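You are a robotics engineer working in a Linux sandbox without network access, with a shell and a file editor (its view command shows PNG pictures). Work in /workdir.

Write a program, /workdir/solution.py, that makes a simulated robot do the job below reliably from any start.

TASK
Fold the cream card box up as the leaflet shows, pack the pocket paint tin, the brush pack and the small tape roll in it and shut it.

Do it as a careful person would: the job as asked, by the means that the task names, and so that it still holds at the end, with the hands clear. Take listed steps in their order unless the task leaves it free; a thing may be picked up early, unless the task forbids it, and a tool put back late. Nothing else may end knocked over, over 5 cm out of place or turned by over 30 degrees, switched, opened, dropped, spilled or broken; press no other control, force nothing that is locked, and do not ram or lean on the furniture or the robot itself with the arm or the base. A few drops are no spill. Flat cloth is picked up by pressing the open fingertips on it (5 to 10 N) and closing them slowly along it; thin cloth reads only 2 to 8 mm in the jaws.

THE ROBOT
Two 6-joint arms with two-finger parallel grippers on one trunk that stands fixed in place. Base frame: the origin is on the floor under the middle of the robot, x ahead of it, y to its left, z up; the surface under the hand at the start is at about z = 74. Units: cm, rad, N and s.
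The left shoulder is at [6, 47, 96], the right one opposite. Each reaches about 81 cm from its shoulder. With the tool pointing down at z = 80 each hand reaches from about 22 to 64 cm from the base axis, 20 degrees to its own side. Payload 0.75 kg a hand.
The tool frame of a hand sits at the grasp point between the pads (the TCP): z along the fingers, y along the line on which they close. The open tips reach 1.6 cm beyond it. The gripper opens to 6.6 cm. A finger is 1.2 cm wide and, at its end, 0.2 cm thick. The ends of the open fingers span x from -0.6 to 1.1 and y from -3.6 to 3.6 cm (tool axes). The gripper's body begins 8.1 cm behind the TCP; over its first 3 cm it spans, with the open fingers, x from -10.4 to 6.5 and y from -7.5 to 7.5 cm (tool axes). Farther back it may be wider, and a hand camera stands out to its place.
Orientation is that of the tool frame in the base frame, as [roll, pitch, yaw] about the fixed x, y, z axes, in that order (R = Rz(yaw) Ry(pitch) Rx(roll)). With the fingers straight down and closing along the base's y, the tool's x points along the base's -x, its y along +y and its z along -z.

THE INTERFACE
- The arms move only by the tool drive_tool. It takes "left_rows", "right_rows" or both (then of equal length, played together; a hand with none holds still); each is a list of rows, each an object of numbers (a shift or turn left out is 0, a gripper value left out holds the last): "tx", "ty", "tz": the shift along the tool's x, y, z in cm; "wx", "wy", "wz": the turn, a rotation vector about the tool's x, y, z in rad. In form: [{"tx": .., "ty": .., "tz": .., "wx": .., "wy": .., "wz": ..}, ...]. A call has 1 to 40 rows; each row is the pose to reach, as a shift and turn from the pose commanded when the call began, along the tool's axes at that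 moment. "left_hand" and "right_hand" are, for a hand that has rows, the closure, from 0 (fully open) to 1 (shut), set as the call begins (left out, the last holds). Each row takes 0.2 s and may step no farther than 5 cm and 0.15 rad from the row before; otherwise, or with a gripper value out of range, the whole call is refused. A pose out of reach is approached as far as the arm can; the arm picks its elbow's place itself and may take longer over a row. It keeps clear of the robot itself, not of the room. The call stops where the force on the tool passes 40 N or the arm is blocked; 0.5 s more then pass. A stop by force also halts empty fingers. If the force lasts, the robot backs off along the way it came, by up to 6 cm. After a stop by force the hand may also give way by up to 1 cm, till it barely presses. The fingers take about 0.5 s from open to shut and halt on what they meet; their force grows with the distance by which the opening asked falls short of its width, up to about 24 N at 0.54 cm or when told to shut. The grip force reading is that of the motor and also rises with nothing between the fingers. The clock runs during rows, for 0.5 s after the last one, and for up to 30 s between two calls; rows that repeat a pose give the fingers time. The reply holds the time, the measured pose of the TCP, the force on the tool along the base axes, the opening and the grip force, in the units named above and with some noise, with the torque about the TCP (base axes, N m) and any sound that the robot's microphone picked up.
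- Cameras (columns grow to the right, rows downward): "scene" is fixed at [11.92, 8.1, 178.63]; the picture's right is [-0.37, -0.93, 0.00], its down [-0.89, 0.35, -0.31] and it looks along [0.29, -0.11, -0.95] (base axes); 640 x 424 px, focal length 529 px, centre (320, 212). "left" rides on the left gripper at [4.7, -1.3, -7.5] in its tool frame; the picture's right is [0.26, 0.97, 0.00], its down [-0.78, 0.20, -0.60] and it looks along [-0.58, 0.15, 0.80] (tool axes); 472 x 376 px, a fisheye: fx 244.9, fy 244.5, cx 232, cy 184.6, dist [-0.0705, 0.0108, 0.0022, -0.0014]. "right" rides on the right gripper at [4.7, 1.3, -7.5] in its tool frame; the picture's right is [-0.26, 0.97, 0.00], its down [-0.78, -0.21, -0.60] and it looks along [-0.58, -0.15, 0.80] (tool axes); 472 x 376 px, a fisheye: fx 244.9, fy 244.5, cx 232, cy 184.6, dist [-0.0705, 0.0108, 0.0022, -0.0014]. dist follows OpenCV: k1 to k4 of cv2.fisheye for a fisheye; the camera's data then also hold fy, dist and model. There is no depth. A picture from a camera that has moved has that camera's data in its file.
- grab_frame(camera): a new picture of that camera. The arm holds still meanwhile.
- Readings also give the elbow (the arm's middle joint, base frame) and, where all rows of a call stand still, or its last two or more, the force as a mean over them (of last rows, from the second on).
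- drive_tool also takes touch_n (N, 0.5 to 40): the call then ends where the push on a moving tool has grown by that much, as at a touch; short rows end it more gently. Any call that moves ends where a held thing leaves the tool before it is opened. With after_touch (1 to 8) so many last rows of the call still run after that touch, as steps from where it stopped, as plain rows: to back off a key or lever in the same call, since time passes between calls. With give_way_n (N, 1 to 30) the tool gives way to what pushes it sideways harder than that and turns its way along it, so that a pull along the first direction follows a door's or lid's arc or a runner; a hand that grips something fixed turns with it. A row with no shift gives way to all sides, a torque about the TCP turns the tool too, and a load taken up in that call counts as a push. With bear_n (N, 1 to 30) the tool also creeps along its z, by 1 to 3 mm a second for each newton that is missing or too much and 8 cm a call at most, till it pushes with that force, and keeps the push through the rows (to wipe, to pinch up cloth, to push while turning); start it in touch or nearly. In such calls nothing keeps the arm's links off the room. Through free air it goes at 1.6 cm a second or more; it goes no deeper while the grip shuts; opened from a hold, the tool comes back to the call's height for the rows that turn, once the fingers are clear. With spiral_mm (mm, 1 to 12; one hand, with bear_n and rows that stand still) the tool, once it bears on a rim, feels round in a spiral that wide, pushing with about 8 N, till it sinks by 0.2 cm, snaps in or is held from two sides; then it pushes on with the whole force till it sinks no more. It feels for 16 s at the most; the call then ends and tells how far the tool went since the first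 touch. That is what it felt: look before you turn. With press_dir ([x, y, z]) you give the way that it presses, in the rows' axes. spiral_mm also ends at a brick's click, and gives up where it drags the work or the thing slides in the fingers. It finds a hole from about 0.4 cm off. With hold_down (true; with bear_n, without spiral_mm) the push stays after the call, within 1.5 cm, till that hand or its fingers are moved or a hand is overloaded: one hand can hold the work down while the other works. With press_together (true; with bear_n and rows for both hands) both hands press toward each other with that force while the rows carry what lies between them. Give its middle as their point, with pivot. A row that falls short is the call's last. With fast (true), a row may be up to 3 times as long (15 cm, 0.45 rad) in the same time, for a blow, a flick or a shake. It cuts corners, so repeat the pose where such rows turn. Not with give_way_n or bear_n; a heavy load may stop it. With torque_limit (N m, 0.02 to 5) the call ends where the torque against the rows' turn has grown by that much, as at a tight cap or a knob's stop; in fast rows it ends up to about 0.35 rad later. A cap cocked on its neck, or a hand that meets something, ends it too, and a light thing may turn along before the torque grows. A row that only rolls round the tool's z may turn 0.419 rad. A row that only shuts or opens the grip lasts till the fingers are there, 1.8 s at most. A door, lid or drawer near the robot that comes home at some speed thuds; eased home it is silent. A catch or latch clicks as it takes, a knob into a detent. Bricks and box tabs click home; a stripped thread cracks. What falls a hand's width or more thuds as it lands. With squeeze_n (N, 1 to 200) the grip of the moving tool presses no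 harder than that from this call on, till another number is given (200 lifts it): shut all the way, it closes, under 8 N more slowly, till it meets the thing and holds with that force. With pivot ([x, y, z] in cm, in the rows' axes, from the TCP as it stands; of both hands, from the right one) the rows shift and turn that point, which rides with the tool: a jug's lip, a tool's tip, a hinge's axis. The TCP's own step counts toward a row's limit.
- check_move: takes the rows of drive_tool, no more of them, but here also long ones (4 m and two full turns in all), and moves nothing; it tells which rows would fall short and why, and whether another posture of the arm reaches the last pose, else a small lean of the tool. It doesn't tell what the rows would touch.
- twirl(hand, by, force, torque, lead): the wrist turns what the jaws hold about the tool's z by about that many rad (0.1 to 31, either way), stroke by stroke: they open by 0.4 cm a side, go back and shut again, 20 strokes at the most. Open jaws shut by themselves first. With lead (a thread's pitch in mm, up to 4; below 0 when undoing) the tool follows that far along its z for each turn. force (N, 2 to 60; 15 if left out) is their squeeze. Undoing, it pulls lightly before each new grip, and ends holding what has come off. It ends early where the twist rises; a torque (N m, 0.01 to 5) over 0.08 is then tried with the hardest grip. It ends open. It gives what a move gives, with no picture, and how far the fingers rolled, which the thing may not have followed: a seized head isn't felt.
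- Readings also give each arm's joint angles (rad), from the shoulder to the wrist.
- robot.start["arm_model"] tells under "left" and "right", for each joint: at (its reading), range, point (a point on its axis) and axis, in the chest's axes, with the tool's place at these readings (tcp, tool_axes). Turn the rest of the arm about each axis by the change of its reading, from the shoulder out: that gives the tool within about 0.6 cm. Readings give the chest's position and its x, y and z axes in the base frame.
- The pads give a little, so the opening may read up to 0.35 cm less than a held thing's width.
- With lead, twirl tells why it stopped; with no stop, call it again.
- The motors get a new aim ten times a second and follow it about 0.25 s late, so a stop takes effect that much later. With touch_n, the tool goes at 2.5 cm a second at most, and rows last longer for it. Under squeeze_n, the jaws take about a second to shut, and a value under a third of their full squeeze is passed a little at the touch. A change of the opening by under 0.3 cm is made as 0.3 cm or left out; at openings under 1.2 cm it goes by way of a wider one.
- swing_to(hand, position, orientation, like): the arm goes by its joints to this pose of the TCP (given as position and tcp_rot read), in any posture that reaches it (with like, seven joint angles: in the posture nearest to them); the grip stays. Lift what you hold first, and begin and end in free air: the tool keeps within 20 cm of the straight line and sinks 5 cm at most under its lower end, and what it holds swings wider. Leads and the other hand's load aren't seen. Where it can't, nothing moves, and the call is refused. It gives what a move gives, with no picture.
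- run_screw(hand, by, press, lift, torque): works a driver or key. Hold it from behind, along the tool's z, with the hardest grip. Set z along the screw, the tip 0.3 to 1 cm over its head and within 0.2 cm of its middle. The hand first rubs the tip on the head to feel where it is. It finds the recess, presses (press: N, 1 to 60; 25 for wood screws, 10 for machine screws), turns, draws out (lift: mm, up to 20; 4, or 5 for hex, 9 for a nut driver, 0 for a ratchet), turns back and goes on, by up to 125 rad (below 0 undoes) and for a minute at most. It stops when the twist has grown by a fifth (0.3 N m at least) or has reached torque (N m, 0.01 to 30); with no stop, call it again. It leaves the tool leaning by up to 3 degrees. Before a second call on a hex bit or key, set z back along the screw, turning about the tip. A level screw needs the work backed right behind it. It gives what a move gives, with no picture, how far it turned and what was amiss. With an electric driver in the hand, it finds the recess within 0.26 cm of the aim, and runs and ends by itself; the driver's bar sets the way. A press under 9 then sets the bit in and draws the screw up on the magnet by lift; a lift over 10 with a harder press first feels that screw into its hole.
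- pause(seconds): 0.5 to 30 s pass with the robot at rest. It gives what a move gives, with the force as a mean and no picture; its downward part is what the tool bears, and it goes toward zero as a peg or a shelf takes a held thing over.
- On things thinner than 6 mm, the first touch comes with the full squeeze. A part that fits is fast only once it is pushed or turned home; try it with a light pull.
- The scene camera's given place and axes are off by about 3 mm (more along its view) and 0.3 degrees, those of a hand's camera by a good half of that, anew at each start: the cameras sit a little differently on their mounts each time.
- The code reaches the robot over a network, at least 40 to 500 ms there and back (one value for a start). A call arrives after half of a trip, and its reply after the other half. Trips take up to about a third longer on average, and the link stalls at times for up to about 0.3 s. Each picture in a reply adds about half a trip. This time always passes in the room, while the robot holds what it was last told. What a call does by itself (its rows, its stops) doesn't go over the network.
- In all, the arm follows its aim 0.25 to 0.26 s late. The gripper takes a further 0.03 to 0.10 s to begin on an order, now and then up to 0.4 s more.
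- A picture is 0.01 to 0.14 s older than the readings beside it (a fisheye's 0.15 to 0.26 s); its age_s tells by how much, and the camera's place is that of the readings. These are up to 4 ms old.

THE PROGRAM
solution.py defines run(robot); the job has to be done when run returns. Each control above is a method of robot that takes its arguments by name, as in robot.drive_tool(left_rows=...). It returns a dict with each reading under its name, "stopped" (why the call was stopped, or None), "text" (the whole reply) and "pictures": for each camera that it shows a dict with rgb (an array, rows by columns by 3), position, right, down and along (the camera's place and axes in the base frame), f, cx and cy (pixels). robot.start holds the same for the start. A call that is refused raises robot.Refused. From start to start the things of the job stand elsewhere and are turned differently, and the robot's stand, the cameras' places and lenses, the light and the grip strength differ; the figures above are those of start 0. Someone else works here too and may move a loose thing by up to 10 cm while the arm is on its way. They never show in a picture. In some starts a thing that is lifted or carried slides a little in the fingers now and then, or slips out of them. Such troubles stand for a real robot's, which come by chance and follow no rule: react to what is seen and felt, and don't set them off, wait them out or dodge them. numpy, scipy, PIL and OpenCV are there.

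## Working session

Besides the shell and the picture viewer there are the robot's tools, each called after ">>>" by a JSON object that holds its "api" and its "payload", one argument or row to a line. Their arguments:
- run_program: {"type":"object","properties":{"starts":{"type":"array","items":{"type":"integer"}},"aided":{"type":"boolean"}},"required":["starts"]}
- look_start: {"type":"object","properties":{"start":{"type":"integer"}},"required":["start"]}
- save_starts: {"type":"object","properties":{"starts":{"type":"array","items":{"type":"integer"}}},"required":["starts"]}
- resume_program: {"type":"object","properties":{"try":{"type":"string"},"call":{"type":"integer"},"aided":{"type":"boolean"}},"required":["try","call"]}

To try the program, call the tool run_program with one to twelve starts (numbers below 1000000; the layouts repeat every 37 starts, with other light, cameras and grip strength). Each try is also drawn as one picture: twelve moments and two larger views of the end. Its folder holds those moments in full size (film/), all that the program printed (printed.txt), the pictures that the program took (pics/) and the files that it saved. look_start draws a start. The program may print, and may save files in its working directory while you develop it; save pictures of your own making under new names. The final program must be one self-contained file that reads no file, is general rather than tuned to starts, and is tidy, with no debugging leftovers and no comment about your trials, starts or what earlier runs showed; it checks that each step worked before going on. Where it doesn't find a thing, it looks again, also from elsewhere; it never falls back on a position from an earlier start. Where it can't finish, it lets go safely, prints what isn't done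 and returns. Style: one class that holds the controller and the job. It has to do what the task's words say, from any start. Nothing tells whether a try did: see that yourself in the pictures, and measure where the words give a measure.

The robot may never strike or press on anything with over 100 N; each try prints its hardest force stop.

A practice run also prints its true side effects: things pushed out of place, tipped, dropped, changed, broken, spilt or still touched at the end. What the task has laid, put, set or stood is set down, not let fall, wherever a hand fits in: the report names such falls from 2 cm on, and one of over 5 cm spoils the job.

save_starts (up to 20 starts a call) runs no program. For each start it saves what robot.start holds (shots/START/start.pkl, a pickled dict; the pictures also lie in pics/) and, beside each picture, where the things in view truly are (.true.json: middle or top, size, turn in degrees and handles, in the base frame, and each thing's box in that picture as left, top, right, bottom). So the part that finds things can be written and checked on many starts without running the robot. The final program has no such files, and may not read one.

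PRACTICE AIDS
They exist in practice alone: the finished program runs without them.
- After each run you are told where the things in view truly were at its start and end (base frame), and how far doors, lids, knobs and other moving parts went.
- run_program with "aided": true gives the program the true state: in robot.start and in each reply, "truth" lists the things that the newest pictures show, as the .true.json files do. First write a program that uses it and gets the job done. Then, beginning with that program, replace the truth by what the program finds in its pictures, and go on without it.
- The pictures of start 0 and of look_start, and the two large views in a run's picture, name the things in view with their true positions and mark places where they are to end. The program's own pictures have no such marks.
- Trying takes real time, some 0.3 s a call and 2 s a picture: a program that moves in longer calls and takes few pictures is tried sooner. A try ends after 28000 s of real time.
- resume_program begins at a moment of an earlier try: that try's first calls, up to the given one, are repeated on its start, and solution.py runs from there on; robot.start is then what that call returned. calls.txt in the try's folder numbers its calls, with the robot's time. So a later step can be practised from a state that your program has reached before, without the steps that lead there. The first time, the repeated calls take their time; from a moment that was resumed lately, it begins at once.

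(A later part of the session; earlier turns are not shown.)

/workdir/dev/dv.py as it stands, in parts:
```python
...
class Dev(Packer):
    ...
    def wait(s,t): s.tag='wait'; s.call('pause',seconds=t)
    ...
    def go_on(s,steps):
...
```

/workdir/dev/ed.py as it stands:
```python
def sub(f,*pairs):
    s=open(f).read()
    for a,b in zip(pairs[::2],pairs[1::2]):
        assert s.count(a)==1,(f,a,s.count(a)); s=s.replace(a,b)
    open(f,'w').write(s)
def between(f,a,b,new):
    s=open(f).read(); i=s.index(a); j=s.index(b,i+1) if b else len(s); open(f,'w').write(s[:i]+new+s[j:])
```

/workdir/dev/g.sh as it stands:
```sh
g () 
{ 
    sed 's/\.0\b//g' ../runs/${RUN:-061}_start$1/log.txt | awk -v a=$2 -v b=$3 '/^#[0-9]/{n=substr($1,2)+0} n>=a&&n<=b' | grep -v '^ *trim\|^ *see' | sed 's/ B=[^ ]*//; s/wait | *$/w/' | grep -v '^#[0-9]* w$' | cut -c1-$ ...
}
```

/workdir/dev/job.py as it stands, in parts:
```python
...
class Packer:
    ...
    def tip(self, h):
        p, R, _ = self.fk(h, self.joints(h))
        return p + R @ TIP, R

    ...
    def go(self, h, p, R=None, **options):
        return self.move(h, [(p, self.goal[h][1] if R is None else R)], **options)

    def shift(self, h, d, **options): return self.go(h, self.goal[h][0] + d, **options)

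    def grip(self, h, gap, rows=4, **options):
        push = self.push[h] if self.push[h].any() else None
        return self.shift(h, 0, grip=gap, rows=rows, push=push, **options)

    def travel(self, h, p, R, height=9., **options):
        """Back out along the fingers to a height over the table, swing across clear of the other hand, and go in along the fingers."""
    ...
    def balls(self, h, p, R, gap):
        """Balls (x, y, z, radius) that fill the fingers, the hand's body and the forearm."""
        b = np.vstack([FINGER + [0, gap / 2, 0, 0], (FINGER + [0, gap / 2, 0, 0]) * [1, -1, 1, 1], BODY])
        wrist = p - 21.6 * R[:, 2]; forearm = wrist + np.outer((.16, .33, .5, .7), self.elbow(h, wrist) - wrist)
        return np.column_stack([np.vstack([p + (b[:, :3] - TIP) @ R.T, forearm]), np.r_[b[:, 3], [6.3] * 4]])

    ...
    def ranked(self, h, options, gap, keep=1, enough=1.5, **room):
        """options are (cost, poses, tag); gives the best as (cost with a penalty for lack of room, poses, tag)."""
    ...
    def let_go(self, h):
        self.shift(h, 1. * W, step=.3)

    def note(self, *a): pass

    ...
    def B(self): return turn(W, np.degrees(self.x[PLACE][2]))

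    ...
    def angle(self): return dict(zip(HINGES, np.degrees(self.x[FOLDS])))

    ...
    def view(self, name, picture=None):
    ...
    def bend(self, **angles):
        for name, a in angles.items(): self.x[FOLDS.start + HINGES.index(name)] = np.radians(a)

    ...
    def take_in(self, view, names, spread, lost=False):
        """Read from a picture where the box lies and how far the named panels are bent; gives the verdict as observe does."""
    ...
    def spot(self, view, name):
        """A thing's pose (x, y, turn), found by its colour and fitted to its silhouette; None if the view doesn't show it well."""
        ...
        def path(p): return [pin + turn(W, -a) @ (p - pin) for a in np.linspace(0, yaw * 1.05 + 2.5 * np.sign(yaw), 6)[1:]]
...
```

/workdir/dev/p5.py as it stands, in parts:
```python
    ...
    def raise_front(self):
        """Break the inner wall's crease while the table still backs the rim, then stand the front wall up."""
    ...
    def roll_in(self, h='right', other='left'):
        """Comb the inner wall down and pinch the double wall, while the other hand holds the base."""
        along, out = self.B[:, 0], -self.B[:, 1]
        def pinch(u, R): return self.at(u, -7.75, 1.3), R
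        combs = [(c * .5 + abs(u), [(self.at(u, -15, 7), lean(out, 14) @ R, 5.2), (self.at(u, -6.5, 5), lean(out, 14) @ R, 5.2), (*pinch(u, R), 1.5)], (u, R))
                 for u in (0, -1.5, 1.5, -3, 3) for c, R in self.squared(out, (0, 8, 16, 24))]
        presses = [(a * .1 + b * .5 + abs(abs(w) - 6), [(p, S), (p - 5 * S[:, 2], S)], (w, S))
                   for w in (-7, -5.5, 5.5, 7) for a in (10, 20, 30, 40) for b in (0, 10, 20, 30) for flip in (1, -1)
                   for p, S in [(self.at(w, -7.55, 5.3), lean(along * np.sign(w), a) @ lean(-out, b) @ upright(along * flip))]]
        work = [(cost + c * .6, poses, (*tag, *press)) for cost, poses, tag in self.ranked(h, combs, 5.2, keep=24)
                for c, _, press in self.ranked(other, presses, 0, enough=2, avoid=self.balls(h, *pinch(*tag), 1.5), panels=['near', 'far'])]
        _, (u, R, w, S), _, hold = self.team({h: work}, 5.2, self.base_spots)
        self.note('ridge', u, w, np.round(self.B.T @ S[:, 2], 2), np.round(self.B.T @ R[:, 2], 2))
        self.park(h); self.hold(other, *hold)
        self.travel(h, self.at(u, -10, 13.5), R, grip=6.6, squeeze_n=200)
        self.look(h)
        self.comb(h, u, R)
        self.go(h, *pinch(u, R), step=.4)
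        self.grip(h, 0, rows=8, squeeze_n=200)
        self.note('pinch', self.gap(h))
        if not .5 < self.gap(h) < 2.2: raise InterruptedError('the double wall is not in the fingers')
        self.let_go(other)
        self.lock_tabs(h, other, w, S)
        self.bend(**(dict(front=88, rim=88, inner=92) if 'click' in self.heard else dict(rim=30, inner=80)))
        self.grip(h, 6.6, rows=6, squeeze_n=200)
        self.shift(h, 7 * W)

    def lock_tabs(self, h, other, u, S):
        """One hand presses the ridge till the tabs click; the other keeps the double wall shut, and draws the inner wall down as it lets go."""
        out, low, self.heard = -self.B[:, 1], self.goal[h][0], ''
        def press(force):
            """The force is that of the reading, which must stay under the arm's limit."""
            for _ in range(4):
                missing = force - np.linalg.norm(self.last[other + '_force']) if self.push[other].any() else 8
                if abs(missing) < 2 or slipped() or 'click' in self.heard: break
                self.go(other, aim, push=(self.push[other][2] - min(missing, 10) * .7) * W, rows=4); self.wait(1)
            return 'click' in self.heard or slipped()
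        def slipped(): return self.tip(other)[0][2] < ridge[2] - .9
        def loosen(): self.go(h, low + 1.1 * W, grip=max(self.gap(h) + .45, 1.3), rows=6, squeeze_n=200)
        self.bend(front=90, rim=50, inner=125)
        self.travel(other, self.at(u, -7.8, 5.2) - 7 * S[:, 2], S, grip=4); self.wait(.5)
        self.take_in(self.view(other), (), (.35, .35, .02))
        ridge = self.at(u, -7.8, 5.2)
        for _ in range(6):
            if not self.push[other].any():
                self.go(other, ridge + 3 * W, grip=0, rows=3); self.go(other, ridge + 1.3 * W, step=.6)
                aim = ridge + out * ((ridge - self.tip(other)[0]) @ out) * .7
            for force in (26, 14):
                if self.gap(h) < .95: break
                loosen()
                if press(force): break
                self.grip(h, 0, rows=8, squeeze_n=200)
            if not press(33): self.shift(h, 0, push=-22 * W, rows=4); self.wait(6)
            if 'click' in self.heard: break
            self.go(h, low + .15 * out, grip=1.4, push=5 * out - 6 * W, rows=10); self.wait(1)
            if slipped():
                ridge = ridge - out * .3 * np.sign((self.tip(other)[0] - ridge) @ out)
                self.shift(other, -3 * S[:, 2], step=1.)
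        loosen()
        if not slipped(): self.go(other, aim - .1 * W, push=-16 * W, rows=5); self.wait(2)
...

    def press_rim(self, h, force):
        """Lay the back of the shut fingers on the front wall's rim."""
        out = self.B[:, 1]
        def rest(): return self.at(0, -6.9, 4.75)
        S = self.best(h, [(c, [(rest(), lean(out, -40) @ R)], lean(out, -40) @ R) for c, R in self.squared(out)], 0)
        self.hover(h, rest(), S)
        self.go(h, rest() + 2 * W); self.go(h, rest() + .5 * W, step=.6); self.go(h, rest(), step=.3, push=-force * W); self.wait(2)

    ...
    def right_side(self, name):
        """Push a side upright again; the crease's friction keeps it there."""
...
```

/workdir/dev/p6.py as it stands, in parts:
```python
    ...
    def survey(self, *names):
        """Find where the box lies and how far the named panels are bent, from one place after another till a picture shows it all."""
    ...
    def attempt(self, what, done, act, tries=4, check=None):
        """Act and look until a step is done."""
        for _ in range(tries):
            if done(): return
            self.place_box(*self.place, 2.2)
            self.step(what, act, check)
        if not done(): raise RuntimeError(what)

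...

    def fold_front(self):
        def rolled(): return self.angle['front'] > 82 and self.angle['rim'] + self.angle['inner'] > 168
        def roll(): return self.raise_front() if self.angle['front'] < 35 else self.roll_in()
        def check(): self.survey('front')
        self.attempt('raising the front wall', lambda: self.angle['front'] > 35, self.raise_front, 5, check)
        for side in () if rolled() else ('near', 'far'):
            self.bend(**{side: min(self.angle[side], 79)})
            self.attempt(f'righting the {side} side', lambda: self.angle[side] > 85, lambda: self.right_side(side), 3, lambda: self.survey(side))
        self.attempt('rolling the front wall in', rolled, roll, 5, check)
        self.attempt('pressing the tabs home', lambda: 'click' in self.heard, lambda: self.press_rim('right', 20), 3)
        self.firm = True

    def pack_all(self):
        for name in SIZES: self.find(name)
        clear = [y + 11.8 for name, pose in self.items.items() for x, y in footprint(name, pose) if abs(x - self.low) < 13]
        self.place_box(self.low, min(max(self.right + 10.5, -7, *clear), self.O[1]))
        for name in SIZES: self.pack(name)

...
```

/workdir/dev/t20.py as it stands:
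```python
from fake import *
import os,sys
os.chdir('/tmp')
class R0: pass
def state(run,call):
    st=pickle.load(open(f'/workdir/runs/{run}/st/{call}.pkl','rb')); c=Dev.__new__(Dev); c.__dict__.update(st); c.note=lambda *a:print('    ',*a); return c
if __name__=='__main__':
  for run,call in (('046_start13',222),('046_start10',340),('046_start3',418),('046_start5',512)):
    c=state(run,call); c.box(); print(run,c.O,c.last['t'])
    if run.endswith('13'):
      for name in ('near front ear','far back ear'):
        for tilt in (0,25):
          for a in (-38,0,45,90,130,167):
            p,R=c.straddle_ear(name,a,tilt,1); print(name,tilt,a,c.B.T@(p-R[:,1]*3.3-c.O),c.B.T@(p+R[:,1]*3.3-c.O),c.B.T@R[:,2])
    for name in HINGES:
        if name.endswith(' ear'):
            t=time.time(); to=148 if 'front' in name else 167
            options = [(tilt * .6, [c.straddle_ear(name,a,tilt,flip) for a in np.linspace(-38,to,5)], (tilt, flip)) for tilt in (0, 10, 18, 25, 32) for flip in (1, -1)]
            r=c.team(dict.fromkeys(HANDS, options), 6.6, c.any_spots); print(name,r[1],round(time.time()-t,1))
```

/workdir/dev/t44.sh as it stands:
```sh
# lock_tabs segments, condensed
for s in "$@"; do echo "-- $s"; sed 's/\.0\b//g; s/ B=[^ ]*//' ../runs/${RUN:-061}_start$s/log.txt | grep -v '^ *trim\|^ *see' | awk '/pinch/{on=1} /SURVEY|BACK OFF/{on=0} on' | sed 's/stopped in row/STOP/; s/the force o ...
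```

```bash
cd /workdir/dev; sed -i 's/\\|in\\|fr\\)=/\\|fr\\)=/' t44.sh; bash t44.sh 5 13 10 | cut -c1-1500
```

```text
-- 5
    pinch 1.65; l 0.2,5.2,1.4 F-4 g0 rim=81 in=84; l 0.2,5.2,8.9 F-5 g0 in=85; l 7.9,-5.5,11.3 F-0 g4 rim=80 in=86;w in=87; pic left; l 5.8,-8.1,8.5 F2 g0 rim=79; l 5.6,-7.9,6.4 F3 g0 in=88; r -3.2,-7.6,2.7 F-6 g1.9 rim=80 lid=1 in=83; l 5.7,-7.8,5.5 F14 g0 rim=87 lid=-0 in=77;w rim=89 in=72; l 5.6,-7.8,5.2 F23 g0 rim=97 in=61;w in=60; l 5.6,-7.8,5.2 F25 g0;w in=59; r -3.1,-7.5,3 F11 g1.6 rim=96 in=64; r -3.3,-7.5,2.5 F3 g2.1; l 5.6,-7.8,5.3 F13 g0 in=63; l 5.6,-7.9,5.3 F13 g0; r -3.4,-7.5,2.4 F5 g1.8 rim=94 in=66; l 5.6,-7.9,5.3 F19 g0 in=67;w rim=93 in=68; l 5.6,-7.9,5.3 F30 g0 rim=92;w in=69; r -3.4,-7.6,2.4 F31 g1.8 in=70;w rim=90 in=72; r -3.4,-7.6,2.4 F22 g1.8; r -3.3,-8.1,2 F-7 g2.2 rim=91 in=71; r -3.3,-8,2.2 F-5 g1.9 rim=90 in=72; r -3.1,-7.7,2.6 F-5 g2.4 rim=92 in=70; l 5.7,-7.8,5.3 F18 g0 rim=93 in=68;w rim=94 in=66; l 5.7,-7.8,5.2 F11 g0 rim=96 in=54;w in=53; r -3,-7.5,3 F10 g1.6 rim=94 in=67; l 5.8,-7.8,5.2 F21 g0 rim=93; l 5.8,-7.8,5.3 F28 g0 in=68; l 5.8,-7.8,5.2 F32 g0; l 5.8,-7.8,5.2 F35 g0; r -3,-7.5,2.9 F30 g1.6; r -3.1,-7.5,2.8 F24 g1.7 in=67;w rim=94; r -3.2,-7.9,2.2 F-7 g2.1 rim=95 in=65; l 5.7,-7.8,5.2 F24 g0 rim=96 in=63;w rim=97 in=62; r -3.1,-7.8,2.5 F1 g1.8; r -3.3,-7.8,2.2 F2 g2.3; l 5.7,-7.8,5.2 F16 g0; l 5.7,-7.8,5.2 F12 g0; r -3.4,-7.8,2.3 F-7 g1.9 rim=92 in=69; l 5.8,-7.8,5.3 F23 g0 rim=91 in=70;w in=71; l 5.8,-7.8,5.3 F31 g0 rim=90 in=72;w in=73; r -3.4,-7.8,2.2 F9 g1.8 rim=89 in=74;w rim=87 in=77; r -3.4,-7.9,2.1 F22 g1.8; r -3.2,-8.1,2 F-7 g
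pinch 0.8; l 0.2,5.3,1.4 F-6 g0; l 0.1,5.1,9 F-5 g0; l 6.9,-5.4,11.9 F-1 g4; pic left; l 5.6,-8,8.5 F1 g0; l 5.7,-7.9,6.6 F2 g0; l 5.6,-7.8,5.5 F16 g0 rim=72 in=108; l 5.6,-7.8,5.5 F21 g0 rim=73 in=107;w rim=75 in=105; l 5.6,-7.8,5.5 F29 g0 rim=77 in=103;w rim=80 in=101; l 5.6,-7.7,5.4 F28 g0 rim=81 in=100 heard: click, click; r -3.2,-7.8,2.6 F-6 g1.3 rim=94 in=86; l 5.6,-7.6,5.3 F22 g0; l 5.7,-5.8,8.3 F-3 g0 rim=93; r -3.2,-7.9,2.7 F2 g6.6; r -3.3,-7.9,9.6 F-5 g6.6;
-- 13
    pinch 1.8; l 0.1,5.4,1.3 F-6 g0 rim=95 in=65; l 0.1,5.4,9.1 F-5 g0; l -10,-8.1,10.6 F0 g4 rim=93 in=67;w in=68; pic left; l -5.7,-8,8.2 F2 g0 rim=92; l -5.6,-8,6.4 F3 g0 in=69; r 2.6,-7.9,2.3 F-6 g2.1 rim=95 in=64; l -5.5,-7.9,5.3 F12 g0 rim=97 in=60;w in=59; l -5.5,-7.9,5.3 F18 g0;w in=58; l -5.5,-7.9,5.3 F24 g0 in=57; r 2.8,-7.9,2.8 F12 g1.7 rim=96 in=64; r 2.7,-7.7,2.5 F2 g2.1 rim=97 in=58; l -5.5,-7.8,5.3 F17 g0 in=57; l -5.5,-7.8,5.3 F12 g0; l -5.5,-7.8,5.3 F12 g0; r 2.7,-7.7,2.6 F7 g1.8 rim=94 in=66; l -5.5,-7.9,5.3 F19 g0;w in=67; l -5.5,-7.9,5.3 F27 g0 rim=93; l -5.5,-7.9,5.3 F32 g0 in=68; l -5.5,-7.9,5.3 F30 g0; r 2.7,-7.7,2.5 F33 g1.8; r 2.7,-7.8,2.5 F20 g1.8; r 2.7,-8,2.6 F-6 g2.2 rim=94 in=66; l -5.5,-7.9,5.2 F26 g0 rim=96 in=63;w rim=97 in=54; r 2.8,-8,2.8 F11 g1.7 in=62; r 2.6,-7.8,2.5 F4 g2.2 in=58; l -5.5,-7.8,5.3 F17 g0 in=59;w in=60; l -5.5,-7.8,5.3 F13 g0; r 2.5,-7.9,2.3 F-0 g1.9 rim=95 in=65; l -5.5,-7.8,5.3 F21 g0 rim=94 in=66;w in=67; l -5.5,-7.8,5.3 F28 g0 rim=93;w in=68; l -5.5,-7.8,5.3 F31 g0;w rim=92; r 2.5,-7.8,2.2 F30 g1.9 in=69;w rim=91 in=70; r 2.5,-7.9,2.2 F24 g1.8 in=71; r 2.6,-8.1,2.5 F-5 g2.2 rim=92 in=69; l -5.5,-7.9,5.3 F28 g0 rim=94 in=66;w rim=96 in=63; l -5.5,-7.9,5.3 F23 g0 rim=97 in=54; r 2.7,-8,2.7 F4 g1.8 rim=96 in=64; r 2.5,-7.9,2.7 F5 g2.2 rim=97 in=55;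 l -5.5,-7.9,5.3 F16 g0; r 2.6,-7.9,2.7 F4 g1.7 rim=95 in=66; l -5.5,-7.9,5.3 F23 g0 rim=94; l -5.5,-7.9,5.3 F30 g0; r 2.6,-7.9,2.6 F32 g1.7 in=67; r 2.6,-7.9,2.6 F24 g1.8;w in=6
pinch 1.68; l 0,5.5,1.5 F-4 g0 rim=82 in=83; l 0,5.6,9.2 F-5 g0 in=84; l -8.9,-6.6,11.2 F1 g4 rim=79 in=88;w in=89; pic left; l -5.7,-7.9,8.2 F2 g0 rim=78 in=90; l -5.5,-7.9,6.6 F3 g0 in=91; r 2.7,-7.9,2.4 F-5 g1.9 rim=82 in=84; l -5.5,-7.7,5.3 F15 g0 rim=88 in=75;w rim=89 in=74; l -5.5,-7.7,5.3 F19 g0 rim=90 in=72;w rim=91 in=71; l -5.5,-7.7,5.3 F24 g0 rim=92 in=69;w rim=94 in=67; r 2.9,-7.9,2.9 F10 g1.6; r 2.7,-7.8,2.4 F3 g2.1 rim=95 in=65; l -5.5,-7.7,5.2 F16 g0 rim=96 in=64; l -5.5,-7.7,5.2 F14 g0; r 2.6,-7.8,2.2 F-6 g1.9 rim=92 in=69; l -5.5,-7.7,5.3 F23 g0 rim=91 in=71;w rim=90 in=72; l -5.5,-7.7,5.3 F29 g0;w rim=89 in=73; l -5.6,-7.7,5.3 F33 g0 in=74;w rim=88 in=75; r 2.6,-7.8,2.2 F12 g1.8 in=76;w rim=86 in=78; r 2.6,-7.9,2.2 F23 g1.7; r 2.7,-8.1,2.3 F-6 g2.2 rim=87 in=77; l -5.6,-7.7,5.3 F24 g0 rim=88 in=75;w rim=90 in=73; r 2.8,-8,2.5 F4 g1.7; r 2.7,-7.9,2.5 F2 g2.1 rim=91 in=71; l -5.6,-7.6,5.3 F19 g0 rim=92 in=69;w rim=93 in=68; l -5.6,-7.6,5.3 F15 g0 rim=94 in=67;w in=66; l -5.6,-7.6,5.2 F13 g0 rim=96 in=60; r 2.8,-7.9,2.4 F-8 g1.8 rim=93 in=67; l -5.6,-7.7,5.3 F22 g0 in=68;w rim=92 in=69; l -5.6,-7.7,5.3 F28 g0;w in=70; l -5.6,-7.7,5.3 F32 g0 rim=91;w in=71; r 2.8,-8,2.4 F14 g1.8;w rim=90 in=72; r 2.8,-8,2.4 F22 g1.8; r 2.7,-8.2,2.3 F-6 g2.2 rim=91 in=71; l -5.7,-7.7,5.2 F27 g0 rim=92 in=68;w rim=94 in=66; l -5.7,-7.7,5.2 F27 g0 rim=96 in=64;w rim=97 in=62; r 2.9,-8.1,2.6 F8 g1.8 in=63; r 2.9,-7.9,2.6 F3 g2.3 in=62; l -5.6,-7.6,5.2 F17 g0 in=56; l -5.6,-7.7,5.2 F
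pinch 1.45; l -0,5.6,1.6 F-4 g0 rim=72 in=99; l 0,5.4,8.9 F-5 g0 rim=70 in=110; l -8.9,-6.7,11.2 F0 g4 rim=71 in=109; pic left; l -5.6,-8.2,8.3 F1 g0; l -5.4,-7.8,6.6 F2 g0; l -5.4,-7.7,5.5 F14 g0 rim=72 in=108;w rim=73; l -5.4,-7.7,5.5 F20 g0 rim=74 in=107;w rim=75 in=105; l -5.4,-7.7,5.4 F31 g0 rim=78 in=103;w rim=80 in=100 heard: click, click; r 2.5,-8.1,2 F-7 g1.4 rim=95 in=86; l -5.4,-7.6,5.3 F23 g0; l -5.6,-6,8.2 F-3 g0 rim=93; r 2.8,-7.9,2.6 F-2 g6.6; r 2.8,-8,9.2 F-6 g6.6;
-- 10
    pinch 1.43; l -0,5.3,1 F-6 g0 in=126 rim=49; l -0,5,8.7 F-6 g0 in=123 rim=56; l 6.8,-5.2,11.5 F-1 g4 in=122 rim=58; pic left; l 5.7,-7.7,8.2 F0 g0 in=121; l 5.8,-7.9,6.6 F3 g0; l 5.6,-7.8,5.7 F15 g0 rim=59;w in=120; l 5.7,-7.9,5.6 F27 g0 rim=60; l 5.7,-7.8,5.6 F30 g0;w in=119; l 5.7,-7.8,5.6 F36 g0;w stopped (left hand):  40 N; r -2.6,-8,1.7 F23 g0.8; r -3.1,-8.6,0.5 F6 g1 in=124 rim=54 STOP 1 (right hand):  40 N
pinch 0.81; l -0.3,5.7,0.9 F-6 g0 in=121; l 0,5.5,8.6 F-5 g0 rim=59; l 6.6,-4.2,10.9 F1 g4 in=120; l 6.6,-4.2,10.9 F2 g4; pic left; l 5.5,-7.8,8 F2 g0; l 5.5,-7.8,6.3 F3 g0; l 5.6,-7.9,5.8 F18 g0 rim=60; l 5.6,-7.9,5.7 F26 g0; l 5.6,-8,5.7 F30 g0 in=119; l 5.6,-7.9,5.7 F32 g0;w rim=61; r -2.9,-8.3,1.3 F13 g0.8 in=118 rim=62;w in=110 rim=70; r -2.9,-8.4,1.2 F-0 g1.4 in=107 rim=72 right OOR;w in=106; r -4.1,-8.3,0.4 F-3 g1.9 in=92 rim=89 heard: click, click; r -4.1,-8.2,0.3 F8 g2.3 in=87 rim=94; l 5.4,-7.7,5.3 F24 g0; l 5.5,-5.8,7.8 F-4 g0 rim=92; r -4.2,-8.2,0.3 F4 g6.6; r -4.3,-8.6,6.9 F-5 g6.5;
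```

```bash
cd /workdir; grep -B1 "pinch" runs/061_start13/log.txt | head -2 | cut -c1-90; n=$(grep -B1 "pinch" runs/061_start13/log.txt | head -1 | cut -d' ' -f1 | tr -d '#'); cat > solution.py <<E
import sys; sys.path.insert(0,'/workdir/dev')
from dv import *
def run(robot):
    c=Dev(robot,[('061_start13',$n)]); c.digits=0; c.rescue=False
    h='right'; out=-c.B[:,1]; low,R=c.goal[h]; u=(c.B.T@(low-c.O))[0]
    c.go(h,c.tip(h)[0],push=0*W,rows=3); c.wait(8); c.wait(8)
    c.go(h,c.tip(h)[0]+.1*W,push=4*W,rows=3); c.wait(8); c.wait(8)
    c.shift(h,0,push=9*W,rows=3); c.wait(8); c.wait(8); c.shift(h,0,push=9*W)
E
echo $n
```

```text
#481  r 3.1,-7.3,2.5 e0.1,0.4,1.2 F2,5,17 g1.8 | rim=96.0 in=64.0 B=38.1,1.7,0.0/8/0
    pinch 1.8
481
```

>>> {"api": "resume_program", "payload": {
  "try": "061_start13",
  "call": 481,
  "aided": true
}}

```text
start 13: the program ran to its end; ended at 1271 s after 10 calls; force stops 1, the hardest at 40 N; side effects: kit box is still touched; kit box front is still touched; kit box inner is still touched; picture: runs/063_start13/film.png
truly, at the start (base frame, cm): cream card box middle [39.9, 2.0, 74.1], turned 0.0 degrees; pocket paint tin middle [62.4, -29.0, 74.8], turned -166.0 degrees; cream card box inside top [39.9, 2.2, 74.3], turned 0.0 degrees; brush pack middle [41.8, -26.2, 74.8], turned 32.0 degrees; small tape roll middle [28.0, -22.1, 74.9], turned 157.0 degrees; cream card box left side middle [28.8, 2.1, 74.1], turned to 0.0 degrees (shut 90.0, open 0.0); cream card box front wall middle [39.9, -8.6, 74.1], turned to -0.0 degrees (shut 90.0, open 0.0); cream card box back wall middle [39.9, 12.7, 74.1], turned to -0.0 degrees (shut 90.0, open 0.0); cream card box left front ear middle [28.8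, -8.7, 74.1], turned to -0.0 degrees (shut 90.0, open 0.0); cream card box left back ear middle [28.8, 12.7, 74.1], turned to 0.0 degrees (shut 90.0, open 0.0); cream card box wall top middle [39.9, -11.4, 74.1], turned to -0.0 degrees (shut 90.0, open 0.0); cream card box right side middle [51.0, 2.0, 74.1], turned to 0.0 degrees (shut 90.0, open 0.0); cream card box inner wall middle [39.9, -14.1, 74.1], turned to 0.0 degrees (shut 90.0, open 0.0); cream card box right front ear middle [51.0, -8.7, 74.1], turned to -0.0 degrees (shut 90.0, open 0.0); cream card box right back ear middle [51.0, 12.6, 74.1], turned to 0.0 degrees (shut 90.0, open 0.0); cream card box lid middle [40.0, 22.8, 74.1], turned to 0.0 degrees (shut 90.0, open 0.0)
truly, at the end (base frame, cm): cream card box middle [38.3, 1.8, 75.2], turned 9.0 degrees; pocket paint tin middle [62.4, -29.0, 74.8], turned -166.0 degrees; cream card box inside top [38.3, 2.0, 75.3], turned 9.0 degrees; brush pack middle [41.8, -26.2, 74.8], turned 32.0 degrees; small tape roll middle [28.0, -22.1, 74.9], turned 157.0 degrees; cream card box right front ear middle [45.0, -4.8, 78.5], turned to 89.6 degrees (shut 90.0, open 0.0); cream card box wall top middle [39.4, -5.3, 81.2], turned to 67.9 degrees (shut 90.0, open 0.0); cream card box inner wall middle [39.4, -5.3, 78.9], turned to 112.0 degrees (shut 90.0, open 0.0); cream card box front wall middle [39.5, -5.9, 78.7], turned to 90.1 degrees (shut 90.0, open 0.0); cream card box back wall middle [36.7, 12.2, 74.1], turned to 7.3 degrees (shut 90.0, open 0.0); cream card box left back ear middle [31.4, 8.6, 76.6], turned to 95.6 degrees (shut 90.0, open 0.0); cream card box right back ear middle [42.9, 10.4, 76.6], turned to 95.2 degrees (shut 90.0, open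 0.0); cream card box left front ear middle [33.8, -6.5, 78.5], turned to 89.6 degrees (shut 90.0, open 0.0); cream card box right side middle [46.7, 3.4, 77.6], turned to 91.5 degrees (shut 90.0, open 0.0); cream card box left side middle [29.8, 0.8, 77.6], turned to 91.5 degrees (shut 90.0, open 0.0); cream card box lid middle [35.2, 22.2, 74.1], turned to -0.0 degrees (shut 90.0, open 0.0)
truly, parts that move: cream card box left side turns from 90 (shut) to 0 (open) degrees: 0 at the start, 0 to 158.3 on the way, 91.5 at the end; cream card box front wall turns from 90 (shut) to 0 (open) degrees: -0 at the start, -0 to 90.1 on the way, 90.1 at the end; cream card box back wall turns from 90 (shut) to 0 (open) degrees: -0 at the start, -0 to 7.3 on the way, 7.3 at the end; cream card box left front ear turns from 90 (shut) to 0 (open) degrees: -0 at the start, -70.2 to 149.2 on the way, 89.6 at the end; cream card box left back ear turns from 90 (shut) to 0 (open) degrees: 0 at the start, -70.2 to 163.7 on the way, 95.6 at the end; cream card box wall top turns from 90 (shut) to 0 (open) degrees: -0 at the start, -0 to 98.2 on the way, 67.9 at the end; cream card box right side turns from 90 (shut) to 0 (open) degrees: 0 at the start, 0 to 158.5 on the way, 91.5 at the end; cream card box inner wall turns from 90 (shut) to 0 (open) degrees: 0 at the start, 0 to 112 on the way, 112 at the end
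('061_start13', 481)
```

```bash
cd /workdir/runs; cut -c1-140 $(ls -d 0* | tail -1)/log.txt; cd ../dev; . ./g.sh; g 13 465 481
```

```text
#482  r 3.1,-7.3,3.1 e0.0,0.0,0.6 F-9,-7,-8 g1.7 | bk=2.0 rim=90.0 in=72.0 B=38.1,1.7,0.3/8/2
#483 wait | rim=87.0 in=76.0 B=38.1,1.7,0.4/8/2
#484 wait | bk=3.0 rim=86.0 in=79.0 B=38.2,1.7,0.4/8/3
#485  r 3.2,-7.3,3.6 e0.0,0.0,0.2 F4,3,-10 g1.4 | bk=4.0 rim=82.0 in=85.0 B=38.2,1.7,0.6/8/4
#486 wait | bk=5.0 rim=75.0 in=95.0 B=38.2,1.7,0.7/8/5
#487 wait | rim=71.0 in=103.0 B=38.2,1.7,0.8/8/5
#488  r 3.3,-7.3,4.3 e0.1,-0.0,0.9 F-4,-4,-11 g0.9 | fr=90.0 bk=6.0 rim=70.0 in=108.0 B=38.2,1.7,0.9/8/6
#489 wait | bk=7.0 rim=69.0 in=111.0 B=38.3,1.8,1.0/9/7
#490 wait | rim=68.0 in=112.0 B=38.3,1.8,1.1/9/7
#491  r 3.4,-7.2,4.7 e0.3,0.1,1.2 F-0,-1,-12 g0.9 | 
#465  l -0.2,5.6,0.4 e-0.2,0.1,0.1 F2,-2,16 g0 |
#466  l -0.2,5.6,0.3 e-0.2,0.1,0 F-0,-2,27 g0 |
#467  r 2.8,-10.1,13.7 e-0.2,-0.1,0.2 F-12,-9,-2 g6.6 | 
#469  pic right | 
    vis look [-0.6  0.1  0.1] 
#470  r 2.9,-18.6,11.4 e-0.1,-0,0.5 F12,5,-2 g6.6 | 
#471  r 3,-16.1,6.4 e-0,-0.2,0 F-11,-6,1 g5.2 | 
#472  r 3.1,-9.3,7.4 e0.1,-0.4,0.4 F-10,-9,2 g5.2 | fr=85 nf=90 rim=28 in=14 ff=90
#473  r 3.1,-7.2,5.4 e0.1,-0,0.3 F-7,-6,6 g4.2 | fr=90 rim=58 in=24
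#474  r 3.1,-7.1,4.5 e0.1,-0.2,0.1 F-6,-6,6 g3.9 | fr=88 rim=77
#475  r 3.1,-7.2,4 e0.1,-0.5,0.2 F-8,-7,7 g3.5 | fr=85 rim=91
#476  r 3.1,-7.1,3.7 e0.1,-0.3,0.5 F-9,-8,8 g3.2 | fr=86 rim=90 in=35
#477  r 3,-7.3,3.1 e0,-0.3,0.3 F-8,-7,8 g3 | fr=88 rim=98 in=40
#478  r 3,-7.4,2.9 e0,-0.1,0.4 F-9,-4,7 g2.5 | in=52
#479  r 3,-7.4,2.8 e-0,0.1,0.6 F-8,-3,6 g1.9 | fr=89 in=60
#480  r 3.1,-7.3,2.6 e0.1,0.4,1.3 F1,3,13 g1.9 | in=61
#481  r 3.1,-7.3,2.5 e0.1,0.4,1.2 F2,5,17 g1.8 | rim=96 in=64
    pinch 1.8
```

```bash
cd /workdir/dev; cat > e8.py <<'E'
from ed import sub, between
between('p5.py',"        self.note('pinch', self.gap(h))",'    def press_rim(','''        self.note('pinch', self.gap(h))
        if not .5 < self.gap(h) < 2.2: raise InterruptedError('the double wall is not in the fingers')
        self.close_wall(h, other)
        self.let_go(other)
        self.lock_tabs(h, other, w, S)
        self.firm = 'click' in self.heard
        self.bend(**(dict(front=88, rim=88, inner=92) if self.firm else dict(rim=30, inner=80)))
        self.shift(h, 4 * W)

    def close_wall(self, h, other):
        """The tabs may catch on the base short of their slots; lifting the pinched wall a little frees them."""
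        low = self.goal[h][0]
        self.shift(other, 0, push=-12 * W, rows=2)
        self.go(h, self.tip(h)[0], push=0 * W, rows=3)
        for _ in range(8):
            self.wait(7)
            if self.gap(h) < 1: break
            self.shift(h, .1 * W, push=3.5 * W, rows=2)
        self.go(h, low, step=.4)
        if self.gap(h) > 1.3: raise InterruptedError('the double wall does not close')

    def lock_tabs(self, h, other, u, S):
        """One hand presses the ridge while the other draws the inner wall down till its tabs stand in their slots; then both press."""
        out, low = -self.B[:, 1], self.goal[h][0]
        def press(hand, spot, force):
            """The force is that of the reading, which must stay under the arm's limit."""
            for _ in range(4):
                missing = force - np.linalg.norm(self.last[hand + '_force']) if self.push[hand].any() else 8
                if missing < 2 or self.tip(hand)[0][2] < spot[2] - .9: break
                self.go(hand, spot, push=(self.push[hand][2] - min(missing, 10) * .7) * W, step=.4, rows=4); self.wait(1)
        def over(hand, spot):
            self.go(hand, spot + 1.3 * W, step=.6)
            return spot + out * ((spot - self.tip(hand)[0]) @ out) * .7
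        self.bend(front=90, rim=58, inner=122)
        self.travel(other, self.at(u, -7.8, 5.2) - 7 * S[:, 2], S, grip=4); self.wait(.5)
        self.take_in(self.view(other), (), (.35, .35, .02))
        ridge = self.at(u, -7.8, 5.2)
        self.go(other, ridge + 3 * W, grip=0, rows=3)
        press(other, over(other, ridge), 29)
        if 'click' not in self.heard: self.shift(h, 0, push=-20 * W, rows=4); self.wait(8)
        here = self.tip(h)[0]
        self.go(h, here, push=0 * W, rows=4)
        beside = vec(*(here + out * ((ridge - here) @ out) / 2)[:2], ridge[2])
        self.go(h, vec(*beside[:2], here[2] + 1), grip=2.4, rows=6, squeeze_n=200)
        self.go(h, beside + 1.8 * W, step=.6); self.grip(h, 0, rows=3)
        beside = over(h, beside)
        for force in (20, 30):
            press(h, beside, force); self.wait(3)
            if 'click' in self.heard: break
        self.go(h, beside + 2 * W, step=.6); self.go(other, ridge + 3 * W - 2 * out, step=.6)

''')
sub('p5.py',"avoid=self.balls(h, *pinch(*tag), 1.5), panels","avoid=room(*pinch(*tag)), panels",
"        def pinch(u, R): return self.at(u, -7.75, 1.3), R\n","        def pinch(u, R): return self.at(u, -7.75, 1.3), R\n        def room(p, R): return np.vstack([self.balls(h, p + z * W, R, 2) for z in (.5, 3, 5.5)])\n",
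"self.ranked(other, presses, 0, enough=2,","self.ranked(other, presses, 0, enough=1.5,")
between('p6.py','    def fold_front(self):','    def pack_all(','''    def fold_front(self):
        def rolled(): return self.angle['front'] > 82 and self.angle['rim'] + self.angle['inner'] > 168
        def roll():
            if not rolled(): self.heard = ''
            self.firm = False
            self.raise_front() if self.angle['front'] < 35 else self.roll_in()
        def check(): self.survey('front')
        self.attempt('raising the front wall', lambda: self.angle['front'] > 35, self.raise_front, 5, check)
        for side in () if rolled() else ('near', 'far'):
            self.bend(**{side: min(self.angle[side], 79)})
            self.attempt(f'righting the {side} side', lambda: self.angle[side] > 85, lambda: self.right_side(side), 3, lambda: self.survey(side))
        self.attempt('rolling the front wall in', lambda: self.firm and rolled(), roll, 6, check)

''')
E
python3 e8.py; ./mk; grep -n "firm" p*.py | grep -v old | cut -c1-140; grep -n "==\|#####" ../runs/061_start13/log.txt | grep -B1 -A1 "rolling" | head; ./ls_ 061_start13 | grep "rolling\|righting\|raising" | cut -c1-110;  ./ls_ 061_start5 | grep "rolling\|righting\|raising" | cut -c1-110; ./ls_ 061_start1 | grep "061\|shutting" | cut -c1-80
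```

```text
p2.py:25:        self.table, self.near, self.dice, self.mishaps, self.firm, self.shut, self.watcher = 74., 0., np.random.default_rng(0), 0, 
p4.py:66:            self.step('moving the box into reach', lambda: self.lead_box(to) if self.firm else self.turn_box() if askew() else self
p4.py:174:        p = vec(*self.confirm(name)[:2], p[2])
p4.py:178:    def confirm(self, name):
p4.py:196:        pose = self.confirm(name)
p5.py:175:        self.firm = 'click' in self.heard
p5.py:176:        self.bend(**(dict(front=88, rim=88, inner=92) if self.firm else dict(rim=30, inner=80)))
p6.py:122:            self.firm = False
p6.py:129:        self.attempt('rolling the front wall in', lambda: self.firm and rolled(), roll, 6, check)
569:    == righting the far side
596:    == rolling the front wall in
775:    == rolling the front wall in
950:    == rolling the front wall in
1011:    ##### pack_all
364 raising the front wall -> fr=48 rim=20 in=12 B=38.7,1.3,0.1/6/0
417 righting the near side -> N=92 nf=88 B=38.4,1.8,0/6/0
438 righting the far side -> F=92 ff=88 B=38.1,1.7,0.1/8/0
457 rolling the front wall in -> fr=51 nb=95 rim=58 in=44 fb=94 B=38.2,1.2,0.1/5/0
623 rolling the front wall in {BACK OFF stopped in row 5 (left hand): the force on the tool passed it} {gauge 
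782 rolling the front wall in -> fr=89 nf=90 rim=93 in=86 ff=90 B=38.5,1.1,0.1/4/0 [pack_all]
488 raising the front wall -> N=77 fr=51 rim=8 in=24 B=37,7.9,0.1/5/0
540 righting the near side -> N=92 nf=89 B=37.1,7.9,0.1/5/0
559 righting the far side -> fr=50 F=92 ff=89 B=36.8,8,0.1/7/0
580 rolling the front wall in {gauge right [-0.05 -0.15 -0.05 1.03 -0.38 -0.17]} {gauge left [-0.16 0.02 -0.24
756 rolling the front wall in {BACK OFF stopped in row 2 (left hand): the force on the tool passed it} {gauge 
800 rolling the front wall in {gauge right [-0.02 -0.03 -0.03 0.95 -0.4 -0. ]} {gauge left [-0.09 0.02 -0.19 -
/workdir/runs/061_start1
1008 shutting the lid {BACK OFF stopped in row 4 (right hand): the force on the 
1072 shutting the lid {BACK OFF stopped in row 5 (right hand): the force on the 
/workdir/runs/061_start10
922 shutting the lid -> in=87 rim=92 fr=89 nb=90 bk=88 F=91 fb=90 lid=95 flap=85
/workdir/runs/061_start12
980 shutting the lid {BACK OFF stopped in row 5 (right hand): the force on the t
1062 shutting the lid -> rim=93 in=86 B=38.1,-8,0/0/0
1103 shutting the lid {BACK OFF stopped in row 16 (right hand): the force on the
1118 shutting the lid {BACK OFF stopped in row 16 (right hand): the force on the
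1132 shutting the lid {BACK OFF stopped in row 16 (right hand): the force on the
/workdir/runs/061_start13
1133 shutting the lid -> fr=90 bk=88 nb=90 rim=95 in=84 fb=90 lid=95 nw=97 flap=
/workdir/runs/061_start16
1047 shutting the lid {BACK OFF stopped in row 3 (right hand): the force on the 
1117 shutting the lid {BACK OFF stopped in row 5 (right hand): the force on the 
1179 shutting the lid -> bk=88 nb=90 fb=90 lid=95 flap=85 B=38.5,-7.5,0/-1/0
```

```bash
cd /workdir/dev; cat > e9.py <<'E'
from ed import sub, between
sub('p6.py',"        def check(): self.survey('front')\n","        def check(): self.survey(*['front'] * (not self.firm))\n",
"lambda: self.firm and rolled(), roll, 6, check)","lambda: self.firm, roll, 6, check)","            self.firm = False\n","")
E
python3 e9.py; ./mk; cat t38.py; timeout 500 python3 t38.py 061_start13 457 fold_front 2>&1 | tail -5 | cut -c1-200; cat > ../solution.py <<E
import sys; sys.path.insert(0,'/workdir/dev')
from dv import *
def run(robot):
    c=Dev(robot,[('061_start13',457),('061_start1',1008)]); c.digits=0; c.rescue=False
    c.go_on('fold_front' if c.n<500 else 'shut_lid')
E
```

```text
"""dry run of the stages from a saved state, with perfect outcomes"""
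from t20 import *
import job
class Refused(Exception): pass
class F2(Fake):
    Refused=Refused
    def __init__(s,c): s.p={h:c.aim[h] for h in HANDS}; s.t=0
class D(Packer):
    def note(s,*a):
        if a[0] in('#####','==','BACK OFF','relocate','team','best','ridge','travel','grasp'): print('  ',*a)
    def view(s,name,picture=None): return {'agreed':np.full(len(PANELS),9),'name':name}
    def take_in(s,*a): return True
    def spot(s,v,name): return s.items[name].copy()
    def gap(s,h):
        g=s.last[h+'_finger_gap']; f=sys._getframe(1).f_code.co_name
        if f in('roll_in','lead_box') and g<.1: s.heard='click'; return .9
        if f=='carry' and g<.1: return SIZES[sys._getframe(1).f_locals['name']][1]-.1
        return g
    def gauge(s,h): pass
D.shut=False
c=state(sys.argv[1],int(sys.argv[2])); c.box(); d=D.__new__(D); d.__dict__.update(c.__dict__); del d.note; d.robot=F2(d)
t=time.time(); d.work(*[getattr(d,n) for n in sys.argv[3:]]); print(d.robot.t,time.time()-t,d.O,d.angle)
   == rolling the front wall in
   team right 8 15 (0, 5.5) lean [0. 0. 1.]
   ridge 3 -5.5 [ 0.49 -0.17 -0.85] [ 0.  0. -1.]
The box is folded, packed and shut.
172.80000000000007 27.370234727859497 [38.1  1.7 74. ] {'front': np.float64(88.0), 'rim': np.float64(88.0), 'inner': np.float64(92.0), 'back': np.float64(-0.0), 'lid': np.float64(0.0), 'flap': np.floa
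```

>>> {"api": "resume_program", "payload": {
  "try": "061_start13",
  "call": 457,
  "aided": true
}}

```text
start 13: the program ran to its end; ended at 1455 s after 116 calls; force stops 1, the hardest at 40 N; side effects: none; picture: runs/064_start13/film.png
truly, at the start (base frame, cm): cream card box middle [39.9, 2.0, 74.1], turned 0.0 degrees; pocket paint tin middle [62.4, -29.0, 74.8], turned -166.0 degrees; cream card box inside top [39.9, 2.2, 74.3], turned 0.0 degrees; brush pack middle [41.8, -26.2, 74.8], turned 32.0 degrees; small tape roll middle [28.0, -22.1, 74.9], turned 157.0 degrees; cream card box left side middle [28.8, 2.1, 74.1], turned to 0.0 degrees (shut 90.0, open 0.0); cream card box front wall middle [39.9, -8.6, 74.1], turned to -0.0 degrees (shut 90.0, open 0.0); cream card box back wall middle [39.9, 12.7, 74.1], turned to -0.0 degrees (shut 90.0, open 0.0); cream card box left front ear middle [28.8, -8.7, 74.1], turned to -0.0 degrees (shut 90.0, open 0.0); cream card box left back ear middle [28.8, 12.7, 74.1], turned to 0.0 degrees (shut 90.0, open 0.0); cream card box wall top middle [39.9, -11.4, 74.1], turned to -0.0 degrees (shut 90.0, open 0.0); cream card box right side middle [51.0, 2.0, 74.1], turned to 0.0 degrees (shut 90.0, open 0.0); cream card box inner wall middle [39.9, -14.1, 74.1], turned to 0.0 degrees (shut 90.0, open 0.0); cream card box right front ear middle [51.0, -8.7, 74.1], turned to -0.0 degrees (shut 90.0, open 0.0); cream card box right back ear middle [51.0, 12.6, 74.1], turned to 0.0 degrees (shut 90.0, open 0.0); cream card box lid middle [40.0, 22.8, 74.1], turned to 0.0 degrees (shut 90.0, open 0.0)
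truly, at the end (base frame, cm): cream card box middle [37.3, 3.9, 74.2], turned 10.0 degrees; pocket paint tin middle [62.4, -29.0, 74.8], turned -166.0 degrees; cream card box inside top [37.3, 4.1, 74.3], turned 10.0 degrees; brush pack middle [41.8, -26.2, 74.8], turned 32.0 degrees; small tape roll middle [28.0, -22.1, 74.9], turned 157.0 degrees; cream card box lid flap middle [32.0, 33.8, 74.1], turned to 0.0 degrees (shut 90.0, open 0.0); grey paint pot middle [30.5, 43.8, 75.2], turned 90.0 degrees; violet paint pot middle [37.1, 43.8, 75.2], turned 90.0 degrees; black paint pot middle [30.5, 50.2, 75.2], turned 90.0 degrees; cream card box lid middle [33.7, 24.3, 74.1], turned to 0.0 degrees (shut 90.0, open 0.0); ochre paint pot middle [43.7, 43.8, 75.2], turned 90.0 degrees; lemon yellow paint pot middle [37.1, 50.2, 75.2], turned 90.0 degrees; cream card box left lid wing middle [23.7, 22.8, 74.2], turned to 0.1 degrees (shut 90.0, open 0.0); cream card box right lid wing middle [43.5, 26.4, 74.2], turned to 0.1 degrees (shut 90.0, open 0.0); cream card box wall top middle [38.7, -3.8, 79.0], turned to 92.8 degrees (shut 90.0, open 0.0); turquoise paint pot middle [43.7, 50.2, 75.2], turned 90.0 degrees
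truly, parts that move: cream card box left side turns from 90 (shut) to 0 (open) degrees: 0 at the start, 0 to 158.3 on the way, 91.5 at the end; cream card box front wall turns from 90 (shut) to 0 (open) degrees: -0 at the start, -0 to 90.5 on the way, 89.4 at the end; cream card box back wall turns from 90 (shut) to 0 (open) degrees: -0 at the start, -1.3 to 6.1 on the way, -0 at the end; cream card box left front ear turns from 90 (shut) to 0 (open) degrees: -0 at the start, -70.2 to 149.2 on the way, 89.6 at the end; cream card box left back ear turns from 90 (shut) to 0 (open) degrees: 0 at the start, -70.2 to 163.7 on the way, 95.5 at the end; cream card box wall top turns from 90 (shut) to 0 (open) degrees: -0 at the start, -0 to 98.2 on the way, 92.8 at the end; cream card box right side turns from 90 (shut) to 0 (open) degrees: 0 at the start, 0 to 158.5 on the way, 91.5 at the end; cream card box inner wall turns from 90 (shut) to 0 (open) degrees: 0 at the start, 0 to 111.5 on the way, 86.4 at the end
('061_start13', 457)
The box is folded, packed and shut.
N=92.0 fr=89.0 nf=90.0 nb=96.0 rim=93.0 F=92.0 in=86.0 ff=90.0 fb=95.0 B=37.3,3.9,0.1/10/0
```

>>> {"api": "resume_program", "payload": {
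  "try": "061_start1",
  "call": 1008,
  "aided": true
}}

```text
start 1: the program ran to its end; ended at 2297 s after 63 calls; force stops 2, the hardest at 53 N; side effects: none; picture: runs/065_start1/film.png
truly, at the start (base frame, cm): cream card box middle [36.8, 12.5, 74.1], turned 7.0 degrees; pocket paint tin middle [35.1, -20.9, 74.8], turned -109.0 degrees; cream card box inside top [36.8, 12.7, 74.3], turned 7.0 degrees; brush pack middle [48.5, -20.4, 74.8], turned 43.0 degrees; small tape roll middle [49.7, -9.9, 74.9], turned 159.0 degrees; cream card box inner wall middle [38.8, -3.5, 74.1], turned to 0.0 degrees (shut 90.0, open 0.0); cream card box left side middle [25.8, 11.1, 74.1], turned to 0.0 degrees (shut 90.0, open 0.0); cream card box wall top middle [38.5, -0.8, 74.1], turned to -0.0 degrees (shut 90.0, open 0.0); cream card box left front ear middle [27.2, 0.5, 74.1], turned to -0.0 degrees (shut 90.0, open 0.0); cream card box back wall middle [35.5, 23.1, 74.1], turned to -0.0 degrees (shut 90.0, open 0.0); cream card box front wall middle [38.2, 2.0, 74.1], turned to -0.0 degrees (shut 90.0, open 0.0); cream card box left back ear middle [24.5, 21.6, 74.1], turned to 0.0 degrees (shut 90.0, open 0.0); cream card box right side middle [47.8, 13.9, 74.1], turned to 0.0 degrees (shut 90.0, open 0.0); cream card box right back ear middle [46.5, 24.4, 74.1], turned to 0.0 degrees (shut 90.0, open 0.0); cream card box right front ear middle [49.2, 3.2, 74.1], turned to -0.0 degrees (shut 90.0, open 0.0); cream card box lid middle [34.2, 33.1, 74.1], turned to 0.0 degrees (shut 90.0, open 0.0)
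truly, at the end (base frame, cm): cream card box inside top [38.5, -7.4, 74.3], turned -1.0 degrees; cream card box wall top middle [38.3, -15.5, 79.1], turned to 85.7 degrees (shut 90.0, open 0.0); cream card box front wall middle [38.3, -15.8, 76.6], turned to 89.4 degrees (shut 90.0, open 0.0); cream card box inner wall middle [38.3, -15.1, 76.7], turned to 93.4 degrees (shut 90.0, open 0.0); cream card box left side middle [29.9, -7.5, 76.6], turned to 91.5 degrees (shut 90.0, open 0.0); cream card box left lid wing middle [30.5, -7.0, 76.8], turned to 96.9 degrees (shut 90.0, open 0.0); cream card box lid middle [38.5, -6.9, 78.7], turned to 94.8 degrees (shut 90.0, open 0.0); cream card box back wall middle [38.6, 0.7, 76.6], turned to 87.6 degrees (shut 90.0, open 0.0); cream card box right side middle [47.0, -7.7, 76.6], turned to 91.5 degrees (shut 90.0, open 0.0); grey paint pot middle [30.5, 53.8, 75.2], turned 90.0 degrees; violet paint pot middle [37.1, 53.8, 75.2], turned 90.0 degrees; ochre paint pot middle [43.7, 53.8, 75.2], turned 90.0 degrees; black paint pot middle [30.5, 60.2, 75.2], turned 90.0 degrees; box leaflet middle [68.6, 16.3, 87.3], turned -91.0 degrees; lemon yellow paint pot middle [37.1, 60.2, 75.2], turned 90.0 degrees; round mixing cup middle [51.7, 55.0, 74.9], turned 90.0 degrees
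truly, parts that move: cream card box inner wall turns from 90 (shut) to 0 (open) degrees: 0 at the start, 0 to 138.1 on the way, 93.4 at the end; cream card box left side turns from 90 (shut) to 0 (open) degrees: 0 at the start, 0 to 159.2 on the way, 91.5 at the end; cream card box wall top turns from 90 (shut) to 0 (open) degrees: -0 at the start, -1.6 to 90.9 on the way, 85.7 at the end; cream card box left front ear turns from 90 (shut) to 0 (open) degrees: -0 at the start, -73.1 to 144.9 on the way, 89.6 at the end; cream card box back wall turns from 90 (shut) to 0 (open) degrees: -0 at the start, -1.3 to 90.7 on the way, 87.6 at the end; cream card box front wall turns from 90 (shut) to 0 (open) degrees: -0 at the start, -0 to 90.7 on the way, 89.4 at the end; cream card box left back ear turns from 90 (shut) to 0 (open) degrees: 0 at the start, -73.1 to 163 on the way, 89.5 at the end; cream card box right side turns from 90 (shut) to 0 (open) degrees: 0 at the start, 0 to 158.5 on the way, 91.5 at the end
('061_start1', 1008)
The box is folded, packed and shut.
in=93.0 N=92.0 rim=86.0 nf=90.0 bk=88.0 fr=89.0 nb=90.0 F=92.0 fb=90.0 ff=90.0 lid=95.0 flap=85.0 nw=97.0 fw=101.0 B=38.5,-7.6,0.0/-1/0
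```

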